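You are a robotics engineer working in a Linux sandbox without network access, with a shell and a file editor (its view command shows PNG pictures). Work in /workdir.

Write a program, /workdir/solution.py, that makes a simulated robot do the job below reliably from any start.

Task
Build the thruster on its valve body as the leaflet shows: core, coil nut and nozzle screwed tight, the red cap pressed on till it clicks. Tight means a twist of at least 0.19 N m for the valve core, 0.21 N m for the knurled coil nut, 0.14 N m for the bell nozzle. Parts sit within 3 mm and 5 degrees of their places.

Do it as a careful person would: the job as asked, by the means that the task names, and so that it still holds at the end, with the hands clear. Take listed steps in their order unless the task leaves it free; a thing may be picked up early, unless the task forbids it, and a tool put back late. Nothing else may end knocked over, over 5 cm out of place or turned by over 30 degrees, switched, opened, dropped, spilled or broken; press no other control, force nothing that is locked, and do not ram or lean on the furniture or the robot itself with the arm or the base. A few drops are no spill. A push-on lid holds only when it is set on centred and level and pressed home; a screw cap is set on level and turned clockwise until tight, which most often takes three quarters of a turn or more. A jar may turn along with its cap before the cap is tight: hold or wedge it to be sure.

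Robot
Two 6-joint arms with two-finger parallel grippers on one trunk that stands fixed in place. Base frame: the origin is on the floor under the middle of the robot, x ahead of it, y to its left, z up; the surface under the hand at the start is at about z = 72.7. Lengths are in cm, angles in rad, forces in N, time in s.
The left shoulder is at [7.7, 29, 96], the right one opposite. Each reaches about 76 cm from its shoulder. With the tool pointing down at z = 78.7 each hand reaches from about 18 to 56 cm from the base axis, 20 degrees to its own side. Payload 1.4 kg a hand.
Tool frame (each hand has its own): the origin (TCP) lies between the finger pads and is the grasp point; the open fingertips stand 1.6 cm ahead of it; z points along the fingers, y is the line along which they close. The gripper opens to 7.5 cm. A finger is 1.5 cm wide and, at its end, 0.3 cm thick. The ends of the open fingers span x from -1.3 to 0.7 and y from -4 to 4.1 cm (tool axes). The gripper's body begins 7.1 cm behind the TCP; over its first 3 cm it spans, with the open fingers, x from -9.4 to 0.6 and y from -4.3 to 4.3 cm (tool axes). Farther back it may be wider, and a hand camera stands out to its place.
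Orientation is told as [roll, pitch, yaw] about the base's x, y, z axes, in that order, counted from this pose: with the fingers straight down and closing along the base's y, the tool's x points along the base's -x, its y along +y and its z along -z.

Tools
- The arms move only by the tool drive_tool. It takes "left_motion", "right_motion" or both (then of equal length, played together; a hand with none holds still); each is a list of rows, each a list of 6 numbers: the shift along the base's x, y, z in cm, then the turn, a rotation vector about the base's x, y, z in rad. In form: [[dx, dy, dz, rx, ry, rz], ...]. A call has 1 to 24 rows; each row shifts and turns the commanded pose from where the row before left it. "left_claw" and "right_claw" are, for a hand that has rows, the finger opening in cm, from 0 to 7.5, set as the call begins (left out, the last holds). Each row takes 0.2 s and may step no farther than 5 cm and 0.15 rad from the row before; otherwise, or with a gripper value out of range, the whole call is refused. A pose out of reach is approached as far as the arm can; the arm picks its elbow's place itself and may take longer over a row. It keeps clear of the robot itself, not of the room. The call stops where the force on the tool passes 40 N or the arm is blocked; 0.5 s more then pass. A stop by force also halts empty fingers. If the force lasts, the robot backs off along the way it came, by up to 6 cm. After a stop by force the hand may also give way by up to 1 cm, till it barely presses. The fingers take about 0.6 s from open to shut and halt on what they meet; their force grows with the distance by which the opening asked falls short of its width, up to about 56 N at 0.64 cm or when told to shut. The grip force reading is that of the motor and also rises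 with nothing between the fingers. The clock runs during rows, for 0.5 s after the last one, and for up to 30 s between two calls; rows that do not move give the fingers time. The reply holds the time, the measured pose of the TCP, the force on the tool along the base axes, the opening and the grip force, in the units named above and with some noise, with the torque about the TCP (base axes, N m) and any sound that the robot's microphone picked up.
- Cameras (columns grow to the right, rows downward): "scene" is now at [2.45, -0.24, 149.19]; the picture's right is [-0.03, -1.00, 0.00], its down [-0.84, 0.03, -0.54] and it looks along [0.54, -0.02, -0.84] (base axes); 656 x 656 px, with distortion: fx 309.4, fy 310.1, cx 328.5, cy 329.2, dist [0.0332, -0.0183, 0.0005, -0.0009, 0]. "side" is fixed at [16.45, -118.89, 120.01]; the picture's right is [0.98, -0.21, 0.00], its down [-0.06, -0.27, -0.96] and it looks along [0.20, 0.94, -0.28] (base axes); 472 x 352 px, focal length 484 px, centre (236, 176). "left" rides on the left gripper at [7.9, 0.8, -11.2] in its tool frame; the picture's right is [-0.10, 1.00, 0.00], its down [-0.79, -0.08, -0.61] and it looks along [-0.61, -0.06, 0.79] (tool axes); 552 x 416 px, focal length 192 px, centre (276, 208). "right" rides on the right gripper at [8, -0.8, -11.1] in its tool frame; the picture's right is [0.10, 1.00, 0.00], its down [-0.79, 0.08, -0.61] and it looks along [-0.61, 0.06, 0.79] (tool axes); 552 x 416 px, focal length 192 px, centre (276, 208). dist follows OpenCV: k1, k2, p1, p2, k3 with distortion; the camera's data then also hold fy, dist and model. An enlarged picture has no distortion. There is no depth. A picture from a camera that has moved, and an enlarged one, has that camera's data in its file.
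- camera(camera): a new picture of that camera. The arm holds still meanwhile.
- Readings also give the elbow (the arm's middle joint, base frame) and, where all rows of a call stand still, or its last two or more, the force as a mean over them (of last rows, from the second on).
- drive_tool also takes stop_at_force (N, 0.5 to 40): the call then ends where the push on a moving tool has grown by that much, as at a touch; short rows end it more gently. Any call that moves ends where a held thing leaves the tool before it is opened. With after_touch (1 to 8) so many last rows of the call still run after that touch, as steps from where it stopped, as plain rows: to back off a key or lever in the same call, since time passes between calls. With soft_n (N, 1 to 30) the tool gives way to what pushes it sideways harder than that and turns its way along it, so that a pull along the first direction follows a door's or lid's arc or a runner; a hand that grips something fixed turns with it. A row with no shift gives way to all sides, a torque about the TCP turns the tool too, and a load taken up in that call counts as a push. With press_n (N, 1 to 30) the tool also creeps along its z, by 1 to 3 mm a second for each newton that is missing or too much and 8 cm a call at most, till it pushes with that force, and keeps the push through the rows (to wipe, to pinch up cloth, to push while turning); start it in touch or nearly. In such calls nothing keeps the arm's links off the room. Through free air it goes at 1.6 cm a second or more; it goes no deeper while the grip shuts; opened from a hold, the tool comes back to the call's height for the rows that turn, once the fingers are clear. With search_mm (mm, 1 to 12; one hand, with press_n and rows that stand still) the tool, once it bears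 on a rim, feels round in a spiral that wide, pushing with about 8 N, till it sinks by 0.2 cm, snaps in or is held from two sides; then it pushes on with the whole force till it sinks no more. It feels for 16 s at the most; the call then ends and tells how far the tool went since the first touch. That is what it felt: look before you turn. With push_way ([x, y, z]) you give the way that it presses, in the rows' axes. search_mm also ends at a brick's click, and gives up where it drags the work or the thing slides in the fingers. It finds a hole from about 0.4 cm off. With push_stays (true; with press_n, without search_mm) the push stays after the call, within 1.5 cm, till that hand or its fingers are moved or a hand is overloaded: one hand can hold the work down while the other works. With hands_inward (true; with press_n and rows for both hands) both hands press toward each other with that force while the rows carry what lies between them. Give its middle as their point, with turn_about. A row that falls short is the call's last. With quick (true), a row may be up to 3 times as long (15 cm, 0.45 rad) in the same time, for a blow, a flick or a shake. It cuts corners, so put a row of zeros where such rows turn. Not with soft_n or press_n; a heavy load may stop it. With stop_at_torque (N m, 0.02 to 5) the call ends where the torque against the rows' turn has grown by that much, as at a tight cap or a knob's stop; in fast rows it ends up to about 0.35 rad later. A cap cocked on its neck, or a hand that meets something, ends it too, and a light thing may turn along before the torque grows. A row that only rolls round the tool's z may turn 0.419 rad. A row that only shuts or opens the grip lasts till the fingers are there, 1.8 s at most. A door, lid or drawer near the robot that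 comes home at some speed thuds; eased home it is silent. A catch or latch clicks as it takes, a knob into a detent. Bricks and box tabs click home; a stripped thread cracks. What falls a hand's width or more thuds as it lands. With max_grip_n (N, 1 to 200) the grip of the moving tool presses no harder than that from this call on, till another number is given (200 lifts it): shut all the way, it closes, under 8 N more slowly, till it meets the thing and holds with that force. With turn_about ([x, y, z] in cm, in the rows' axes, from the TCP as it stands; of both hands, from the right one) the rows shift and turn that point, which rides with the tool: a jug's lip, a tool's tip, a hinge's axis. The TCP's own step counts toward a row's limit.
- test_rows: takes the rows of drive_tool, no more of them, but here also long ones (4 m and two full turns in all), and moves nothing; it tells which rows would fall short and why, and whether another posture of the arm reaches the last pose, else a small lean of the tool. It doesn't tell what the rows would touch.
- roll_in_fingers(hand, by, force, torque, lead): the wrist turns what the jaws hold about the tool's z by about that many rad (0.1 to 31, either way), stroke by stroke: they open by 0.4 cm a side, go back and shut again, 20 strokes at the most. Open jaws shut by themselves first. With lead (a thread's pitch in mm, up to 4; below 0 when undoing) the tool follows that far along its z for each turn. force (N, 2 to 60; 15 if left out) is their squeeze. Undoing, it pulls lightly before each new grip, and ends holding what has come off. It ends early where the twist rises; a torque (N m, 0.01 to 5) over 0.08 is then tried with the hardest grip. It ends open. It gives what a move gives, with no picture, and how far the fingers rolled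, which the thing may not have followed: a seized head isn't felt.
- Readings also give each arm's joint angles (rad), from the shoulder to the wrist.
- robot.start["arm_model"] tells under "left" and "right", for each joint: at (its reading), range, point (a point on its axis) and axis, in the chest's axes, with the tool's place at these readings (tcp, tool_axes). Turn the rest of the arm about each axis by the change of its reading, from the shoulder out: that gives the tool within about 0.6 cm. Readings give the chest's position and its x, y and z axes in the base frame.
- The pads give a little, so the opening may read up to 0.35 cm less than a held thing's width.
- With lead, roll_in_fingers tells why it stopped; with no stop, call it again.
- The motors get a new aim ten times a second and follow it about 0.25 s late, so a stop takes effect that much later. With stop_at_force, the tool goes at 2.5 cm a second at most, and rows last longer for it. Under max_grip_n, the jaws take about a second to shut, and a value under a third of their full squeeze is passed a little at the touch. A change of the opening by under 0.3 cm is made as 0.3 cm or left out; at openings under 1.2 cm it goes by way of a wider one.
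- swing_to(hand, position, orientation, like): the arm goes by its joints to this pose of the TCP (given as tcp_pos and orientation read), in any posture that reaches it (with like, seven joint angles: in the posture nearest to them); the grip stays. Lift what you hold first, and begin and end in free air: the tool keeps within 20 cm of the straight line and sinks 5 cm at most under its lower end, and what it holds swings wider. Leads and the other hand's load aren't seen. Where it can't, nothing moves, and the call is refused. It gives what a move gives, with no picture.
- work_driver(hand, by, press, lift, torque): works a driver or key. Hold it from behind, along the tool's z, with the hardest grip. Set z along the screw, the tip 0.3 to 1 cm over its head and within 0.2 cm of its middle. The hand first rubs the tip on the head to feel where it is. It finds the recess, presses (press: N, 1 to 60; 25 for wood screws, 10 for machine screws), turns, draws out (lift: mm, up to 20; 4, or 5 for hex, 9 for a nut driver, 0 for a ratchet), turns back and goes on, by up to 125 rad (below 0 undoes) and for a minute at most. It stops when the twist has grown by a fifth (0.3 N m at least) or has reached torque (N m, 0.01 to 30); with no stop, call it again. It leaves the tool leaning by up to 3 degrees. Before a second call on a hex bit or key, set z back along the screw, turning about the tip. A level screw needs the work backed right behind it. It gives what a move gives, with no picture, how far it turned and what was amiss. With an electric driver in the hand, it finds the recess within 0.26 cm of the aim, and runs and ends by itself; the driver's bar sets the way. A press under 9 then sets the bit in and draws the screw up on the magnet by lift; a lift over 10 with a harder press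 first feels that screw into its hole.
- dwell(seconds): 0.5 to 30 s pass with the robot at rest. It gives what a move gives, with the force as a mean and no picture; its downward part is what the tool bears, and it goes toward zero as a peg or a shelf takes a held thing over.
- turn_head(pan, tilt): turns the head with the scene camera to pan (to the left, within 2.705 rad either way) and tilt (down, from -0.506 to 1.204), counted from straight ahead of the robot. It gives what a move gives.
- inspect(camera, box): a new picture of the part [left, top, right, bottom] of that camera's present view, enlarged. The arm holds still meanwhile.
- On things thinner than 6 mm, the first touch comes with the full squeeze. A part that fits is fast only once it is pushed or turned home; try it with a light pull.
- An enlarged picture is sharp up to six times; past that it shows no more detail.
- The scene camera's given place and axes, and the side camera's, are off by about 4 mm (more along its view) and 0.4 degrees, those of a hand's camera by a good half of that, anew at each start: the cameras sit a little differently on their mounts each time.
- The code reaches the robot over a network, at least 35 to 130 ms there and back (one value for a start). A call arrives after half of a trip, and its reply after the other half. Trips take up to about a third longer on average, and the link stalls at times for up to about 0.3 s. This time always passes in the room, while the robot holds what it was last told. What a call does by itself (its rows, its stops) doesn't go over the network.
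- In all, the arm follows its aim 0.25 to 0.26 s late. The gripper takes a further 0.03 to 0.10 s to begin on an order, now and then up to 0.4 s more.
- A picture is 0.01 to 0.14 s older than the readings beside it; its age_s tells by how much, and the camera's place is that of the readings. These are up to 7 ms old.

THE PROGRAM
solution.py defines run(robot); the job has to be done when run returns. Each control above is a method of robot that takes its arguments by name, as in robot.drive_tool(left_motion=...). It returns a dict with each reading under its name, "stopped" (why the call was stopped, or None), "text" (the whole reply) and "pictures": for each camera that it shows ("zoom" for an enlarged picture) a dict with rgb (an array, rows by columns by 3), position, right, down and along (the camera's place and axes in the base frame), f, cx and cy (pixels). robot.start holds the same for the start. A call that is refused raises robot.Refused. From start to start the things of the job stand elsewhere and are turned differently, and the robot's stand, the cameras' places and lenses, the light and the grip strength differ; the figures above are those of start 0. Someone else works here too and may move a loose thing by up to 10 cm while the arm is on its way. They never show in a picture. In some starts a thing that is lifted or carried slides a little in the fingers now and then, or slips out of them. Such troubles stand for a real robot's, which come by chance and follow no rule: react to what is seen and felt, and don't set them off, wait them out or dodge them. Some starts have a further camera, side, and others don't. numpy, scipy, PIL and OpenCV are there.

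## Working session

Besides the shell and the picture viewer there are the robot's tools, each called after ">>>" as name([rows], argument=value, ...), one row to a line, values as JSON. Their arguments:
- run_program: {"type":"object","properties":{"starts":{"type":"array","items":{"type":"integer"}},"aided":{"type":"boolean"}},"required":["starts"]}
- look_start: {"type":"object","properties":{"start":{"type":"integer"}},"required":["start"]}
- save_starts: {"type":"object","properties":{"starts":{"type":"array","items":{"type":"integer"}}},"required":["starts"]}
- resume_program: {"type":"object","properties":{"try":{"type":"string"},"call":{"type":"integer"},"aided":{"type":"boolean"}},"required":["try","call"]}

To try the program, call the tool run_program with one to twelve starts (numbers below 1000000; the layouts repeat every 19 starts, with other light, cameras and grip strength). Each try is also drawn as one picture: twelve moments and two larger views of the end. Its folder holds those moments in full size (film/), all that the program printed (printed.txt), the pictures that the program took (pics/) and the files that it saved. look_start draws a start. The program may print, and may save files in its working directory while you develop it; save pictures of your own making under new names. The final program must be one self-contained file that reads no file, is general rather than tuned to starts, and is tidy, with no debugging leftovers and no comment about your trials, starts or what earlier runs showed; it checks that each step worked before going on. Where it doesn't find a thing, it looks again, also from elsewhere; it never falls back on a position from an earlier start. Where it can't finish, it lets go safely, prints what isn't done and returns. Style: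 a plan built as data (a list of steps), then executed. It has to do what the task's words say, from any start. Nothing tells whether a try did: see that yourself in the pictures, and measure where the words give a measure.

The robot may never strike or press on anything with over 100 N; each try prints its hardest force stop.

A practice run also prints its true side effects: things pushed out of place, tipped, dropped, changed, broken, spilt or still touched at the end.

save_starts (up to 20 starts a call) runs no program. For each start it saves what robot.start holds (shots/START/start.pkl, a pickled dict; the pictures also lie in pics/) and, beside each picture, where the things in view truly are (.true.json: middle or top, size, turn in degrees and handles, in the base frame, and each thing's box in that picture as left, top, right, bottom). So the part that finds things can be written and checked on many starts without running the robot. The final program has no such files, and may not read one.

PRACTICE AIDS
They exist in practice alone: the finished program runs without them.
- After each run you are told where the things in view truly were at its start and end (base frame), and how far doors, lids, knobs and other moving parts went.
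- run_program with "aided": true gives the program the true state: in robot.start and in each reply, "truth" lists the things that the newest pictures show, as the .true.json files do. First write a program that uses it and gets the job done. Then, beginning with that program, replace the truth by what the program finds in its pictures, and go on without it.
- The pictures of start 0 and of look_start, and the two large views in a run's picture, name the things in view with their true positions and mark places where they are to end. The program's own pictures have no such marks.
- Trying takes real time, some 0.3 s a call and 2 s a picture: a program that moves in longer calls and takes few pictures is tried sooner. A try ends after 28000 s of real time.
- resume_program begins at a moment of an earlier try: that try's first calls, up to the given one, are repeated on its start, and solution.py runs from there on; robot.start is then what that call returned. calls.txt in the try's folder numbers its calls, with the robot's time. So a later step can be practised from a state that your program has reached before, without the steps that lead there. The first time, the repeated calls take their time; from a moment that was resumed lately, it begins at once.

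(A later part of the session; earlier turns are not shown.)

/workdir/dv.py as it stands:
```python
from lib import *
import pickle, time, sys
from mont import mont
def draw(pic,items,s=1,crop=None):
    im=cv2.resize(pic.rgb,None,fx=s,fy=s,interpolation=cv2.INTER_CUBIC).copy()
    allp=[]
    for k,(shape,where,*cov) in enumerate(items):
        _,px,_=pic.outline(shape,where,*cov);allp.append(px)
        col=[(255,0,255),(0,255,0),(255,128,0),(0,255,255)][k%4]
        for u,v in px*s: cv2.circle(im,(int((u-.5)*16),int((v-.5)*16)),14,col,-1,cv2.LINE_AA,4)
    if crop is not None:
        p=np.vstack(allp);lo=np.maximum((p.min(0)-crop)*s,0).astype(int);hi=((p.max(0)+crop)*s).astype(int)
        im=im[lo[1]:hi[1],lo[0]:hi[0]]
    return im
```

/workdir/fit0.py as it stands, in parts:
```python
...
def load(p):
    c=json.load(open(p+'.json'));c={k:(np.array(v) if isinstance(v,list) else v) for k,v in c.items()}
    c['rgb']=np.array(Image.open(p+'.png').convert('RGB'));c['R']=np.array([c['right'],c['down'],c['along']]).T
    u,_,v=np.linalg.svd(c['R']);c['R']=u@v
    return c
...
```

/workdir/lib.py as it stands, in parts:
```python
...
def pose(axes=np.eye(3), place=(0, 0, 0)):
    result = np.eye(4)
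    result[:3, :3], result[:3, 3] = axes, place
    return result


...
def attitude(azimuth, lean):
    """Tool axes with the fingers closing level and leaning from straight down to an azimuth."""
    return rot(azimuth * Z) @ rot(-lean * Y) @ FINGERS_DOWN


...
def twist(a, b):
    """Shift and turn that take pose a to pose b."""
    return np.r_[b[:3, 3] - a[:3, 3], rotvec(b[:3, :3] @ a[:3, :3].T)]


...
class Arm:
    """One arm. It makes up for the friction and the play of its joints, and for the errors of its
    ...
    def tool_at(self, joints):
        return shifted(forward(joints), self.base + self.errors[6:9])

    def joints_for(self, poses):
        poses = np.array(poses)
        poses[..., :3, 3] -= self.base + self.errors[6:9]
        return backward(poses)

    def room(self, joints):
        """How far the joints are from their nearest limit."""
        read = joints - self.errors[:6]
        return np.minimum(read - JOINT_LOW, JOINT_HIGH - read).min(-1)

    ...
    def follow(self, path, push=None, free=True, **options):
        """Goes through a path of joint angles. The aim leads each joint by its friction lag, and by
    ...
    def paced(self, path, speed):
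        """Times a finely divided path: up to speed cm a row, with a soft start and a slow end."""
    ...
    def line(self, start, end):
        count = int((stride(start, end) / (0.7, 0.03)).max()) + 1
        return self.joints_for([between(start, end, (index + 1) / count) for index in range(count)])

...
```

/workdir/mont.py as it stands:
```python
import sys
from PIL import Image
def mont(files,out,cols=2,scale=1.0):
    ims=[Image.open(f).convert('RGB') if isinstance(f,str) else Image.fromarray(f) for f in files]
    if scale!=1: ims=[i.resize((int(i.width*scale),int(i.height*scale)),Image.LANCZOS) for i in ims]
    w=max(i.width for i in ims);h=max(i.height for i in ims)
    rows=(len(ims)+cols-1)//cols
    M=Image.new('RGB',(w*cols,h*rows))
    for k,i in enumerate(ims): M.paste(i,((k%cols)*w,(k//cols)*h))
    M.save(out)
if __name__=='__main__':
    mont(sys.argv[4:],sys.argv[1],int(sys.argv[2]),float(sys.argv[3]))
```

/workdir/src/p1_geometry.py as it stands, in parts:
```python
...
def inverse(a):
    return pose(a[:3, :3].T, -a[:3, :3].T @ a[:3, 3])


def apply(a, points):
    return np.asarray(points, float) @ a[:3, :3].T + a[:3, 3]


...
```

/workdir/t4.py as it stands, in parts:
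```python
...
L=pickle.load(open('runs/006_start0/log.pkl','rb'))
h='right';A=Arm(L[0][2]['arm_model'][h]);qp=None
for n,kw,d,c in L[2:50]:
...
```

```bash
cd /workdir && sed -n 62,76p runs/009_start5/calls.txt; grep -n "move err\|first\|seen" runs/009_start14/printed.txt | cut -c1-200; python3 - <<'EOF'
import pickle
L=pickle.load(open('/workdir/runs/009_start5/log.pkl','rb'))
for l in L[6:8]: print(l[-1]['text'][:900])
EOF
```

```text
62 95.5 s inspect
63 100.3 s drive_tool
64 104.2 s drive_tool
65 104.3 s inspect
66 105.5 s drive_tool
67 105.6 s inspect
68 106.6 s drive_tool
69 106.7 s inspect
70 107.6 s drive_tool
71 108.5 s drive_tool
72 109.5 s drive_tool
73 110.9 s drive_tool
74 112.6 s drive_tool
75 113.8 s drive_tool
76 114.0 s inspect
1:left move err [-0.2  -0.   -0.27] [-0.26  0.66  0.24] lag [10.11 28.32 18.6  27.94 25.   18.9 ] None 3.2
2:right move err [ 0.04 -0.04 -0.13] [ 0.53 -0.17 -0.18] lag [10.3  27.99 17.93 28.07 23.81 19.02] None 6.6
3:left move err [0.42 0.3  0.18] [ 0.45 -0.47  0.19] lag [ 8.45 29.64 22.73 27.02 25.   19.37] None 10.9
4: seen 0.81 [0.47 0.54 0.01] [-2.17  1.64 -3.46]
6:left move err [ 0.36 -0.05  0.5 ] [-0.41 -0.83 -0.06] lag [ 9.23 32.42 21.66 27.22 25.25 19.79] None 13.7
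7: seen 0.68 [ 0.05 -0.03  0.1 ] [ 0.17  0.04 -0.45]
9:left move err [-0.19 -0.29  0.04] [-0.97 -0.07 -0.18] lag [10.11 33.28 23.11 28.81 21.37 21.99] None 17.4
10: seen 0.7 [-0.    0.04 -0.2 ] [0.13 0.03 0.05]
12:0 first [-0.34 -1.12 -0.5 ] -> [ 0.22 -0.36  0.08] | seen 0.82 [ 1.1  -0.06  0.19]
13:1 first [ 1.34 -0.5   0.05] -> [ 0.48 -0.65  0.6 ] | seen 0.74 [-0.03 -0.76  0.57]
14:2 first [0.23 1.13 1.32] -> [-0.56  0.39  1.4 ] | seen 0.79 [ 0.13 -1.44  0.04]
15:3 first [-0.59 -0.89  0.12] -> [-0.96 -0.75 -0.06] -> [0.2  1.03 0.11] -> [ 0.08 -0.06  0.75] | seen 0.82 [ 0.35 -0.73  0.03]
16:4 first [-1.46 -1.04  0.42] -> [-0.55  1.51  0.2 ] -> [-0.6   0.57  0.62] | seen 0.82 [ 1.64 -1.6   1.  ]
17:5 first [-0.63  0.17 -1.25] | seen 0.78 [0.21 0.01 0.11]
39:left move err [-0.05  0.1  -0.03] [ 0.18 -0.17 -0.02] lag [10.35 31.82 20.59 26.27 20.4  21.4 ] None 92.0
40:left move err [ 0.    0.04 -0.11] [ 0.41 -0.33 -0.13] lag [10.6  32.3  20.01 20.67 21.45 19.12] None 95.8
41:left move err [-0.06  0.17 -0.32] [-0.15  0.44  0.38] lag [11.01 31.32 18.95 19.23 22.69 18.3 ] None 100.8
42:right move err [-0.94 -1.59  0.27] [-2.13  0.06  0.19] lag [ 9.51 14.5   9.   34.14 14.66 20.09] None 105.5
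43: seen 0.75 [1.52 2.66 1.3 ] [-5.34  0.3   3.42]
45:right move err [0.39 0.52 1.26] [ 3.06 -0.86  0.24] lag [11.96 23.33 12.46 36.72 19.84 20.11] None 108.3
46: seen 0.6 [ 0.84 -0.75 -0.85] [ 0.34 -0.04  0.45]
48:right move err [ 0.42 -0.04 -0.06] [ 0.08 -0.19 -0.14] lag [10.19 22.35 11.29 37.13 19.63 18.28] None 112.1
49: seen 0.71 [ 0.03  0.08 -0.53] [0.22 0.41 0.12]
51:0 first [ -4.39  -1.98 -15.27] -> [-0.22 -0.05 -1.63] | seen 0.68 [5.38 2.82 3.05]
52:1 first [-0.12  0.55  1.56] | seen 0.74 [ 1.98 -0.42  1.17]
53:2 first [ 0.49 -0.26 -2.53] -> [-0.38 -0.18 -0.75] | seen 0.73 [5.51 2.06 3.79]
54:3 first [-0.38 -1.13 -1.52] -> [1.19 1.11 0.52] -> [-0.31 -0.1  -1.04] | seen 0.73 [5.46 0.59 3.66]
55:4 first [-0.64  0.35 -0.29] -> [-0.45 -0.17 -0.09] | seen 0.73 [ 4.81 -0.11  2.8 ]
56:5 first [ 0.22 -0.53 -1.25] | seen 0.65 [5.42 2.79 1.89]
77:right move err [-0.01 -0.04 -0.13] [-0.16 -0.14  0.28] lag [10.25 37.39 21.4  29.2  21.34 19.46] None 186.2
78:right move err [ 0.4  -0.33 -0.53] [ 0.34  0.06 -0.05] lag [ 9.96 34.95 21.39 27.42 21.06 19.72] None 191.1
time_s: 61.7
left_tcp_pos: [51.24, 3.7, 78.77]
left_orientation: [-0.085, -0.534, -0.442]
left_ft_force: [2.1, -0.9, 12.2]
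left_mean force: [1.54, -0.87, 11.39]
left_torque: [-0.06, -0.14, 0.01]
left_finger_gap: 0.0
left_grasp_force: 38.3
left_joint angles: [0.504, 0.84, 0.0, 1.468, 0.297, 1.517, 0.054]
left_elbow: [24.89, 19.5, 113.6]
right_tcp_pos: [24.04, -50.6, 100.64]
right_orientation: [-0.005, -0.238, -0.916]
right_ft_force: [0.1, -0.3, 0.0]
right_mean force: [0.74, -0.28, -0.08]
right_torque: [0.06, 0.0, 0.03]
right_finger_gap: 7.49
right_grasp_force: 0.1
right_joint angles: [-0.848, -0.04, 0.0, 1.745, 1.201, 1.592, 0.066]
right_elbow: [6.6, -30.71, 122.4]
left joints allow a turn about the tool's z of: [2.094, -1.92]
chest position: [-0.02, 0.01, 96.0]
chest axes: [[1.0, 0.0, 0.0002], [0.0, 1.0, 0.0], [-0.0002, 0.0, 1.0]]
head pan, tilt: [0.175, 0.956]
time_s: 63.6
left_tcp_pos: [51.45, 3.53, 79.2]
left_orientation: [-0.087, -0.546, -0.442]
left_ft_force: [-3.0, 0.2, 4.7]
left_mean force: [2.0, -0.65, 17.29]
left_torque: [-0.03, -0.07, 0.06]
left_finger_gap: 0.0
left_grasp_force: 38.8
left_joint angles: [0.506, 0.831, 0.0, 1.468, 0.291, 1.518, 0.056]
left_elbow: [24.8, 19.6, 113.79]
right_tcp_pos: [24.07, -50.55, 100.63]
right_orientation: [-0.005, -0.236, -0.915]
right_ft_force: [0.1, 0.3, -0.3]
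right_mean force: [0.19, -0.32, -0.15]
right_torque: [0.01, 0.01, -0.03]
right_finger_gap: 7.49
right_grasp_force: 0.0
right_joint angles: [-0.848, -0.038, 0.0, 1.745, 1.201, 1.592, 0.065]
right_elbow: [6.6, -30.71, 122.4]
left joints allow a turn about the tool's z of: [2.094, -1.92]
chest position: [-0.02, 0.01, 96.0]
chest axes: [[1.0, 0.0001, 0.0002], [-0.0001, 1.0, 0.0], [-0.0002, 0.0, 1.0]]
head pan, tilt: [0.175, 0.956]
stops so far: 1
```

View /workdir/runs/009_start5/film.png

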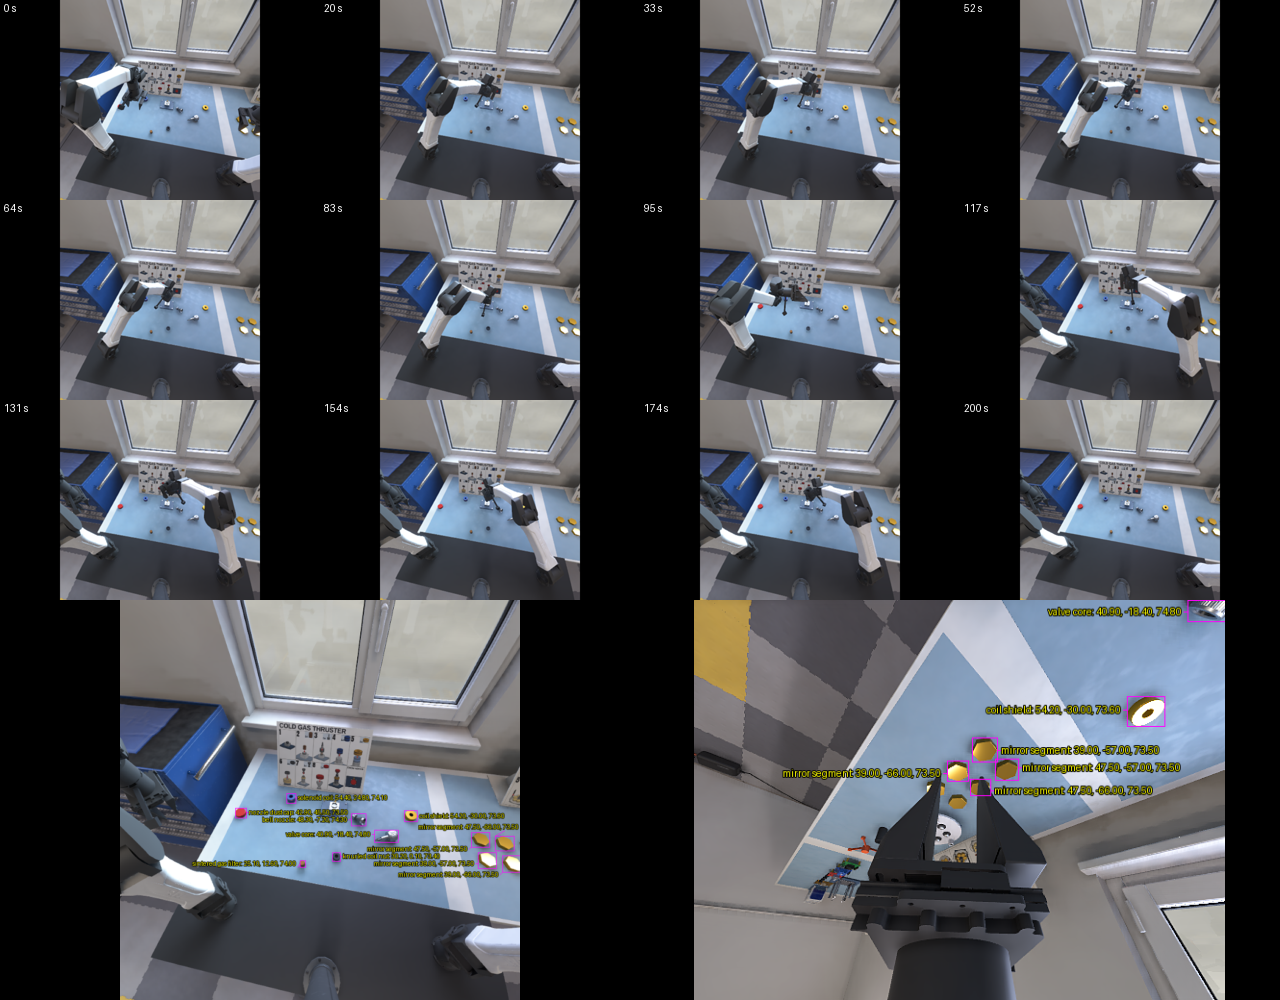

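```bash
cd /workdir && export OMP_NUM_THREADS=1 && cat > t5.py <<'EOF'
from dv import *
tool,P,f,c,rgb=pickle.load(open('runs/009_start14/side.pkl','rb'))
# rectify to the tool's x-z plane at the nearer finger
M=inverse(P)@tool; eye=inverse(M)[:3,3];print(eye)
s=36;xs=np.arange(-12,12,1/s);zs=np.arange(-22,4,1/s)
Xg,Zg=np.meshgrid(xs,zs);pts=np.stack([Xg,np.full_like(Xg,np.sign(eye[1])*1.5),Zg],-1)
p=apply(M,pts);uv=(p[...,:2]/p[...,2:]*f+c-.5).astype(np.float32)
im=cv2.remap(np.asarray(rgb,np.uint8),uv[...,0],uv[...,1],cv2.INTER_CUBIC)
im=(255*(im/255.)**.5).astype(np.uint8)
for x in range(-12,12,2): cv2.line(im,((x+12)*s,0),((x+12)*s,26*s),(255,0,0) if x==0 else (0,160,0),1);cv2.putText(im,str(x),((x+12)*s+2,12),0,.45,(255,0,0))
for z in range(-22,4,2): cv2.line(im,(0,(z+22)*s),(24*s,(z+22)*s),(255,0,0) if z==0 else (0,160,0),1);cv2.putText(im,str(z),(2,(z+22)*s-2),0,.45,(255,0,0))
mont([im],'v/a.png',1)
s=pickle.load(open('shots/0/start.pkl','rb'));print([ (j['range']) for j in s['arm_model']['left']['joints']] if 'joints' in s['arm_model']['left'] else s['arm_model']['left'])
EOF
python3 t5.py
```

```text
[  0.4602995  -59.44651595   0.17366023]
{'at': [0.52587, 0.24557, 0.0, 1.4556, 1.42332, 1.57219, 0.51138], 'range': [[-2.58309, 3.01942], [-1.53589, 2.05949], [0.0, 0.0], [0.03491, 3.05433], [-1.53589, 1.53589], [0.03491, 3.10669], [-2.05949, 2.05949]], 'point': [[6.0, 30.0, -4.09], [7.73, 28.99, 0.0], [7.73, 28.99, 0.0], [13.28, 25.77, 25.61], [34.96, 13.19, 28.37], [38.49, 11.14, 21.04], [35.13, 13.1, 17.45]], 'axis': [[0.0, 0.0, -1.0], [0.502, 0.8649, 0.0], [0.0, 0.0, 0.0], [0.502, 0.8649, 0.0], [0.502, 0.8649, 0.0], [0.8648, -0.5019, 0.0172], [-0.0156, 0.0074, 0.9999]], 'slides': [False, False, False, False, False, False, False], 'tcp': [30.93, 13.07, 4.28], 'tool_axes':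 [[-0.9998, 0.0144, -0.0157], [0.0145, 0.9999, -0.0072], [0.0156, -0.0074, -0.9999]]}
```

View /workdir/v/a.png

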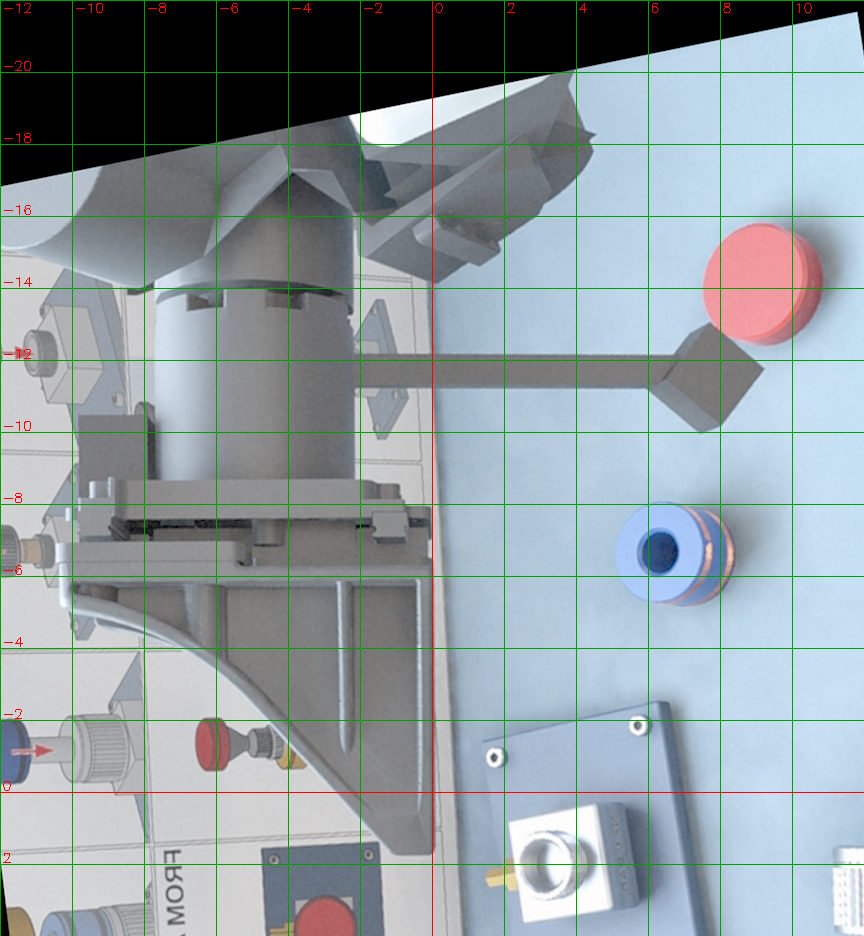

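```bash
cd /workdir
cat > e6.py <<'EOF'
def run(robot):
    a=Arm(robot,'right')
    np.set_printoptions(suppress=True,precision=2,linewidth=200)
    def probe(name,q):
        T=a.tool_at(np.array(q));rows=[]
        P=[a.command]+[a.tool_at(j) for j in np.linspace(a.joints,q,13)[1:]]
        r=robot.test_rows(right_motion=[twist(x,y).tolist() for x,y in zip(P,P[1:])])
        print(name,T[:3,3],r['text'][:330].replace('\n',' | '))
    for el in (.3,.4,.46,.52,.6,.7): probe(f'elbow {el}',[.5,1.1,el,1.0,0,0])
    for p in (1.45,1.52,-1.45,-1.52): probe(f'pitch {p}',[.5,.7,2.3 if p<0 else 1.0,p,0,0])
    for p in (1.3,1.45,1.52,-1.45): probe(f'sway {p}',[.5,.7,1.6,0,p,0])
    for p in (1.95,2.04,-2.04): probe(f'roll {p}',[.5,.6,1.5,1.0,0,p])
    for x in (30,24,20,16,12):
        for y in (-30,-12):
            T=pose(attitude(0,0),[x,y,75]);probe(f'near {x} {y}',a.joints_for(T))
    for x in (34,28,24):
        T=pose(attitude(.3,.6),[x,-15,75]);probe(f'near lean {x} {a.room(a.joints_for(T)):.2f}',a.joints_for(T))
    q=np.array([.5,1.1,.455,1.0,0,0]);q[1]=.8
    a.follow(a.paced(np.linspace(a.joints,q,20)[1:],4));print(a.reply['text'][:1200],a.joints)
EOF
cat lib.py e6.py > solution.py
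```

```text
(no output)
```

>>> run_program(starts=[5], aided=true)

```text
start 5: the program ran to its end; ended at 8 s after 31 calls; force stops 0; side effects: none; picture: runs/010_start5/film.png
truly, at the start (base frame, cm): sintered gas filter middle [25.1, 12.6, 74.0], turned -83.0 degrees; solenoid coil middle [54.4, 24.8, 74.1], turned 119.0 degrees; coil shield middle [54.2, -30.0, 73.6], turned 93.0 degrees; valve core middle [40.9, -18.4, 74.8], turned 116.0 degrees; knurled coil nut middle [30.2, 0.1, 73.4], turned -103.0 degrees; bell nozzle middle [48.3, -7.2, 74.3], turned 123.0 degrees; nozzle dust cap middle [42.9, 45.5, 73.5], turned 14.0 degrees; mirror segment middle [39.0, -57.0, 73.5], turned -96.0 degrees; mirror segment middle [47.5, -57.0, 73.5], turned -76.0 degrees; mirror segment middle [39.0, -66.0, 73.5], turned -70.0 degrees; mirror segment middle [47.5, -66.0, 73.5], turned -87.0 degrees; leaflet middle [71.5, 12.9, 86.0], turned -89.0 degrees
truly, at the end (base frame, cm): sintered gas filter middle [25.1, 12.6, 74.0], turned -83.0 degrees; solenoid coil middle [54.4, 24.8, 74.1], turned 119.0 degrees; coil shield middle [54.2, -30.0, 73.6], turned 93.0 degrees; valve core middle [40.9, -18.4, 74.8], turned 116.0 degrees; knurled coil nut middle [30.2, 0.1, 73.4], turned -103.0 degrees; bell nozzle middle [48.3, -7.2, 74.3], turned 123.0 degrees; nozzle dust cap middle [42.9, 45.5, 73.5], turned 14.0 degrees; leaflet middle [71.5, 12.9, 86.0], turned -89.0 degrees
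the arm would meet the robot's body; short by 1.0 cm and 0.0 rad; no clear posture reaches the last pose from here; it does with the tool turned by [-0.192, 0.192, 0.0] rad about the base axes)
near 16 -30 [ 16. -30.  75.] right hand would fall short: row 10, 11, 12 (row 10: the arm would meet the robot's body; short by 0.6 cm and 0.0 rad; no clear posture reaches the last pose from here; it does with the tool turned by [-0.367, 0.367, 0.0] rad about the base axes)
near 16 -12 [ 16. -12.  75.] right hand would fall short: row 12 (row 12: the arm would meet the robot's body; short by 1.3 cm and 0.0 rad; no clear posture reaches the last pose from here; it does with the tool turned by [0.0, 0.262, 0.0] rad about the base axes)
near 12 -30 [ 12. -30.  75.] right hand would fall short: row 9, 10, 11, 12 (row 9: the arm would meet the robot's body; short by 2.0 cm and 0.0 rad; no clear posture reaches the last pose from here)
near 12 -12 [ 12. -12.  75.] right hand would fall short: row 11, 12 (row 11: the arm would meet the robot's body; short by 2.4 cm and 0.0 rad; no clear posture reaches the last pose from here)
near lean 34 0.47 [ 34. -15.  75.] every row is in reach
near lean 28 0.27 [ 28. -15.  75.] right hand would fall short: row 11, 12 (row 11: the arm would meet the robot's body; short by 1.7 cm and 0.052 rad; no clear posture reaches the last pose from here; it does with the tool turned by [-0.157, 0.506, 0.0] rad about the base axes)
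near lean 24 0.16 [ 24. -15.  75.] right hand would fall short: row 9, 10, 11, 12 (row 9: the arm would meet the robot's body; short by 1.3 cm and 0.035 rad; no clear posture reaches the last pose from here)
time_s: 7.8
left_tcp_pos: [32.28, 23.5, 95.81]
left_orientation: [0.016, -0.021, -0.01]
left_ft_force: [-0.1, -0.5, 0.9]
left_torque: [0.02, 0.01, -0.01]
left_finger_gap: 7.49
left_grasp_force: 0.0
left_joint angles: [0.22, 0.147, 0.0, 1.752, 1.225, 1.59, 0.209]
left_elbow: [11.71, 28.7, 122.1]
right_tcp_pos: [57.18, -2.06, 108.45]
right_orientation: [0.002, -0.875, 0.491]
right_ft_force: [-3.0, -1.5, -2.6]
right_torque: [0.01, 0.01, 0.03]
right_finger_gap: 7.49
right_grasp_force: 0.1
right_joint angles: [0.501, 0.805, 0.0, 0.468, 0.993, 1.578, 0.007]
right_elbow: [24.4, -19.89, 114.31]
right joints allow a turn about the tool's z of: [2.094, -2.094]
chest position: [0.0, 0.01, 96.0]
chest axes: [[1.0, 0.0, 0.0], [0.0, 1.0, 0.0], [0.0, 0.0, 1.0]]
head pan, tilt: [0.175, 0.956] [ 0.5   0.8   0.47  1.   -0.   -0.  ]
```

```bash
cd /workdir && cut -c1-330 runs/010_start5/printed.txt
```

```text
elbow 0.3 [60.09 -0.45 97.36] every row is in reach
elbow 0.4 [59.   -1.04 93.81] every row is in reach
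elbow 0.46 [58.2  -1.48 91.74] every row is in reach
elbow 0.52 [57.3  -1.98 89.74] every row is in reach
elbow 0.6 [55.92 -2.73 87.16] every row is in reach
elbow 0.7 [53.96 -3.8  84.14] every row is in reach
pitch 1.45 [ 40.64 -11.08  94.99] every row is in reach
pitch 1.52 [ 39.18 -11.87  95.37] every row is in reach
pitch -1.45 [52.09 -4.82 88.88] every row is in reach
pitch -1.52 [52.28 -4.72 90.58] every row is in reach
sway 1.3 [39.72  6.68 93.17] every row is in reach
sway 1.45 [37.89  6.23 94.8 ] every row is in reach
sway 1.52 [37.08  5.91 95.57] every row is in reach
sway -1.45 [ 53.72 -22.74  94.8 ] every row is in reach
roll 1.95 [ 46.32 -12.63  86.66] every row is in reach
roll 2.04 [ 46.56 -12.32  86.67] every row is in reach
roll -2.04 [42.79 -5.43 86.67] every row is in reach
near 30 -30 [ 30. -30.  75.] every row is in reach
near 30 -12 [ 30. -12.  75.] every row is in reach
near 24 -30 [ 24. -30.  75.] right hand would fall short: row 12 (row 12: the arm would meet the robot's body; short by 0.7 cm and 0.0 rad; no clear posture reaches the last pose from here; it does with the tool turned by [-0.192, 0.192, 0.0] rad about the base axes)
near 24 -12 [ 24. -12.  75.] right hand would fall short: row 12 (row 12: the arm would meet the robot's body; short by 0.9 cm and 0.0 rad; no clear posture reaches the last pose from here; it does with the tool turned by [-0.192, 0.192, 0.0] rad about the base axes)
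near 20 -30 [ 20. -30.  75.] right hand would fall short: row 12 (row 12: the arm would meet the robot's body; short by 0.8 cm and 0.0 rad; no clear posture reaches the last pose from here; it does with the tool turned by [-0.192, 0.192, 0.0] rad about the base axes)
near 20 -12 [ 20. -12.  75.] right hand would fall short: row 12 (row 12: the arm would meet the robot's body; short by 1.0 cm and 0.0 rad; no clear posture reaches the last pose from here; it does with the tool turned by [-0.192, 0.192, 0.0] rad about the base axes)
near 16 -30 [ 16. -30.  75.] right hand would fall short: row 10, 11, 12 (row 10: the arm would meet the robot's body; short by 0.6 cm and 0.0 rad; no clear posture reaches the last pose from here; it does with the tool turned by [-0.367, 0.367, 0.0] rad about the base axes)
near 16 -12 [ 16. -12.  75.] right hand would fall short: row 12 (row 12: the arm would meet the robot's body; short by 1.3 cm and 0.0 rad; no clear posture reaches the last pose from here; it does with the tool turned by [0.0, 0.262, 0.0] rad about the base axes)
near 12 -30 [ 12. -30.  75.] right hand would fall short: row 9, 10, 11, 12 (row 9: the arm would meet the robot's body; short by 2.0 cm and 0.0 rad; no clear posture reaches the last pose from here)
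near 12 -12 [ 12. -12.  75.] right hand would fall short: row 11, 12 (row 11: the arm would meet the robot's body; short by 2.4 cm and 0.0 rad; no clear posture reaches the last pose from here)
near lean 34 0.47 [ 34. -15.  75.] every row is in reach
near lean 28 0.27 [ 28. -15.  75.] right hand would fall short: row 11, 12 (row 11: the arm would meet the robot's body; short by 1.7 cm and 0.052 rad; no clear posture reaches the last pose from here; it does with the tool turned by [-0.157, 0.506, 0.0] rad about the base axes)
near lean 24 0.16 [ 24. -15.  75.] right hand would fall short: row 9, 10, 11, 12 (row 9: the arm would meet the robot's body; short by 1.3 cm and 0.035 rad; no clear posture reaches the last pose from here)
time_s: 7.8
left_tcp_pos: [32.28, 23.5, 95.81]
left_orientation: [0.016, -0.021, -0.01]
left_ft_force: [-0.1, -0.5, 0.9]
left_torque: [0.02, 0.01, -0.01]
left_finger_gap: 7.49
left_grasp_force: 0.0
left_joint angles: [0.22, 0.147, 0.0, 1.752, 1.225, 1.59, 0.209]
left_elbow: [11.71, 28.7, 122.1]
right_tcp_pos: [57.18, -2.06, 108.45]
right_orientation: [0.002, -0.875, 0.491]
right_ft_force: [-3.0, -1.5, -2.6]
right_torque: [0.01, 0.01, 0.03]
right_finger_gap: 7.49
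right_grasp_force: 0.1
right_joint angles: [0.501, 0.805, 0.0, 0.468, 0.993, 1.578, 0.007]
right_elbow: [24.4, -19.89, 114.31]
right joints allow a turn about the tool's z of: [2.094, -2.094]
chest position: [0.0, 0.01, 96.0]
chest axes: [[1.0, 0.0, 0.0], [0.0, 1.0, 0.0], [0.0, 0.0, 1.0]]
head pan, tilt: [0.175, 0.956] [ 0.5   0.8   0.47  1.   -0.   -0.  ]
```

```bash
cd /workdir
cat e1.py; ls runs/003_start5/pics; python3 mont.py v/a.png 3 0.8 runs/003_start{5,8,3}/pics/004_zoom.png runs/003_start{5,8,3}/pics/005_zoom.png; cat runs/003_start5/pics/004_zoom.json | tr -d '\n ' ; for s in 0 3 5 9 14; do python3 -c "
import pickle;s=pickle.load(open('shots/$s/start.pkl','rb'));p=s['pictures']['scene'];print({k:v for k,v in p.items() if k!='rgb'}, s['head pan, tilt'])"; done
```

```text
def run(robot):
    e=Ex(robot)
    e.move('left',[30,35,98],att(0,0))
    for name,p in dict(body=(56.7,-5.2,77),filt=(41.8,-2.9,74),nut=(48.3,0,73.4),noz=(43.6,-15.6,74.3),core=(56,-26,74.8),shield=(49.2,-34.7,73.6)).items():
        az=np.degrees(np.arctan2(p[1]+30,p[0]-6))
        R=att(az,25)
        e.move('right',np.array(p)+[0,0,12]-3*R[:,2],R)
        e.move('right',np.array(p)+[0,0,4.5]-1*R[:,2],R)
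        r=e.call('camera',camera='right')
        e.zoomat('right',276,150,180)
        e.move('right',np.array(p)+[0,0,12]-3*R[:,2],R)
    e.move('right',[38,-8,92],att(0,0))
    e.move('left',[30,20,100],att(-90,30))
    e.call('camera',camera='left')
    e.call('inspect',camera='side',box=[120,0,330,160])
    e.call('inspect',camera='scene',box=[280,200,440,360])
    e.save()
000_left.json
000_left.png
000_right.json
000_right.png
000_scene.json
000_scene.png
000_side.json
000_side.png
003_scene.json
003_scene.png
004_zoom.json
004_zoom.png
005_zoom.json
005_zoom.png
{"position":[2.39,0.69,149.16],"right":[0.0984,-0.9951,0.0],"down":[-0.8382,-0.0829,-0.539],"along":[0.5364,0.053,-0.8423],"f":1058.8,"cx":518.8,"cy":292.9,"age_s":0.031}{'position': array([  2.45,  -0.24, 149.19]), 'right': array([-0.0341, -0.9994,  0.    ]), 'down': array([-0.8394,  0.0286, -0.5428]), 'along': array([ 0.5425, -0.0185, -0.8398]), 'f': 309.4, 'cx': 328.5, 'cy': 329.2, 'fy': 310.1, 'dist': array([ 0.0332, -0.0183,  0.0005, -0.0009,  0.    ]), 'model': 'radial', 'age_s': 0.043} [-0.033, 0.997]
{'position': array([  2.72,  -0.18, 149.51]), 'right': array([-0.0247, -0.9997,  0.    ]), 'down': array([-0.8149,  0.0201, -0.5793]), 'along': array([ 0.5791, -0.0143, -0.8151]), 'f': 332.7, 'cx': 328.5, 'cy': 329.2, 'fy': 333.5, 'dist': array([ 0.0332, -0.0183,  0.0005, -0.0009,  0.    ]), 'model': 'radial', 'age_s': 0.089} [-0.024, 0.953]
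{'position': array([  2.59,   1.27, 149.48]), 'right': array([ 0.1738, -0.9848,  0.    ]), 'down': array([-0.805 , -0.1421, -0.576 ]), 'along': array([ 0.5672,  0.1001, -0.8175]), 'f': 321.0, 'cx': 328.5, 'cy': 329.2, 'fy': 321.7, 'dist': array([ 0.0332, -0.0183,  0.0005, -0.0009,  0.    ]), 'model': 'radial', 'age_s': 0.025} [0.175, 0.956]
{'position': array([  2.16,   1.  , 148.95]), 'right': array([ 0.1448, -0.9895,  0.    ]), 'down': array([-0.8491, -0.1243, -0.5134]), 'along': array([ 0.508 ,  0.0743, -0.8581]), 'f': 291.7, 'cx': 328.5, 'cy': 329.2, 'fy': 292.4, 'dist': array([ 0.0332, -0.0183,  0.0005, -0.0009,  0.    ]), 'model': 'radial', 'age_s': 0.096} [0.145, 1.031]
{'position': array([1.6100e+00, 1.0000e-01, 1.4836e+02]), 'right': array([ 0.0148, -0.9999,  0.    ]), 'down': array([-0.9009, -0.0133, -0.4339]), 'along': array([ 0.4339,  0.0064, -0.901 ]), 'f': 288.2, 'cx': 328.5, 'cy': 329.2, 'fy': 288.8, 'dist': array([ 0.0332, -0.0183,  0.0005, -0.0009,  0.    ]), 'model': 'radial', 'age_s': 0.029} [0.016, 1.122]
```

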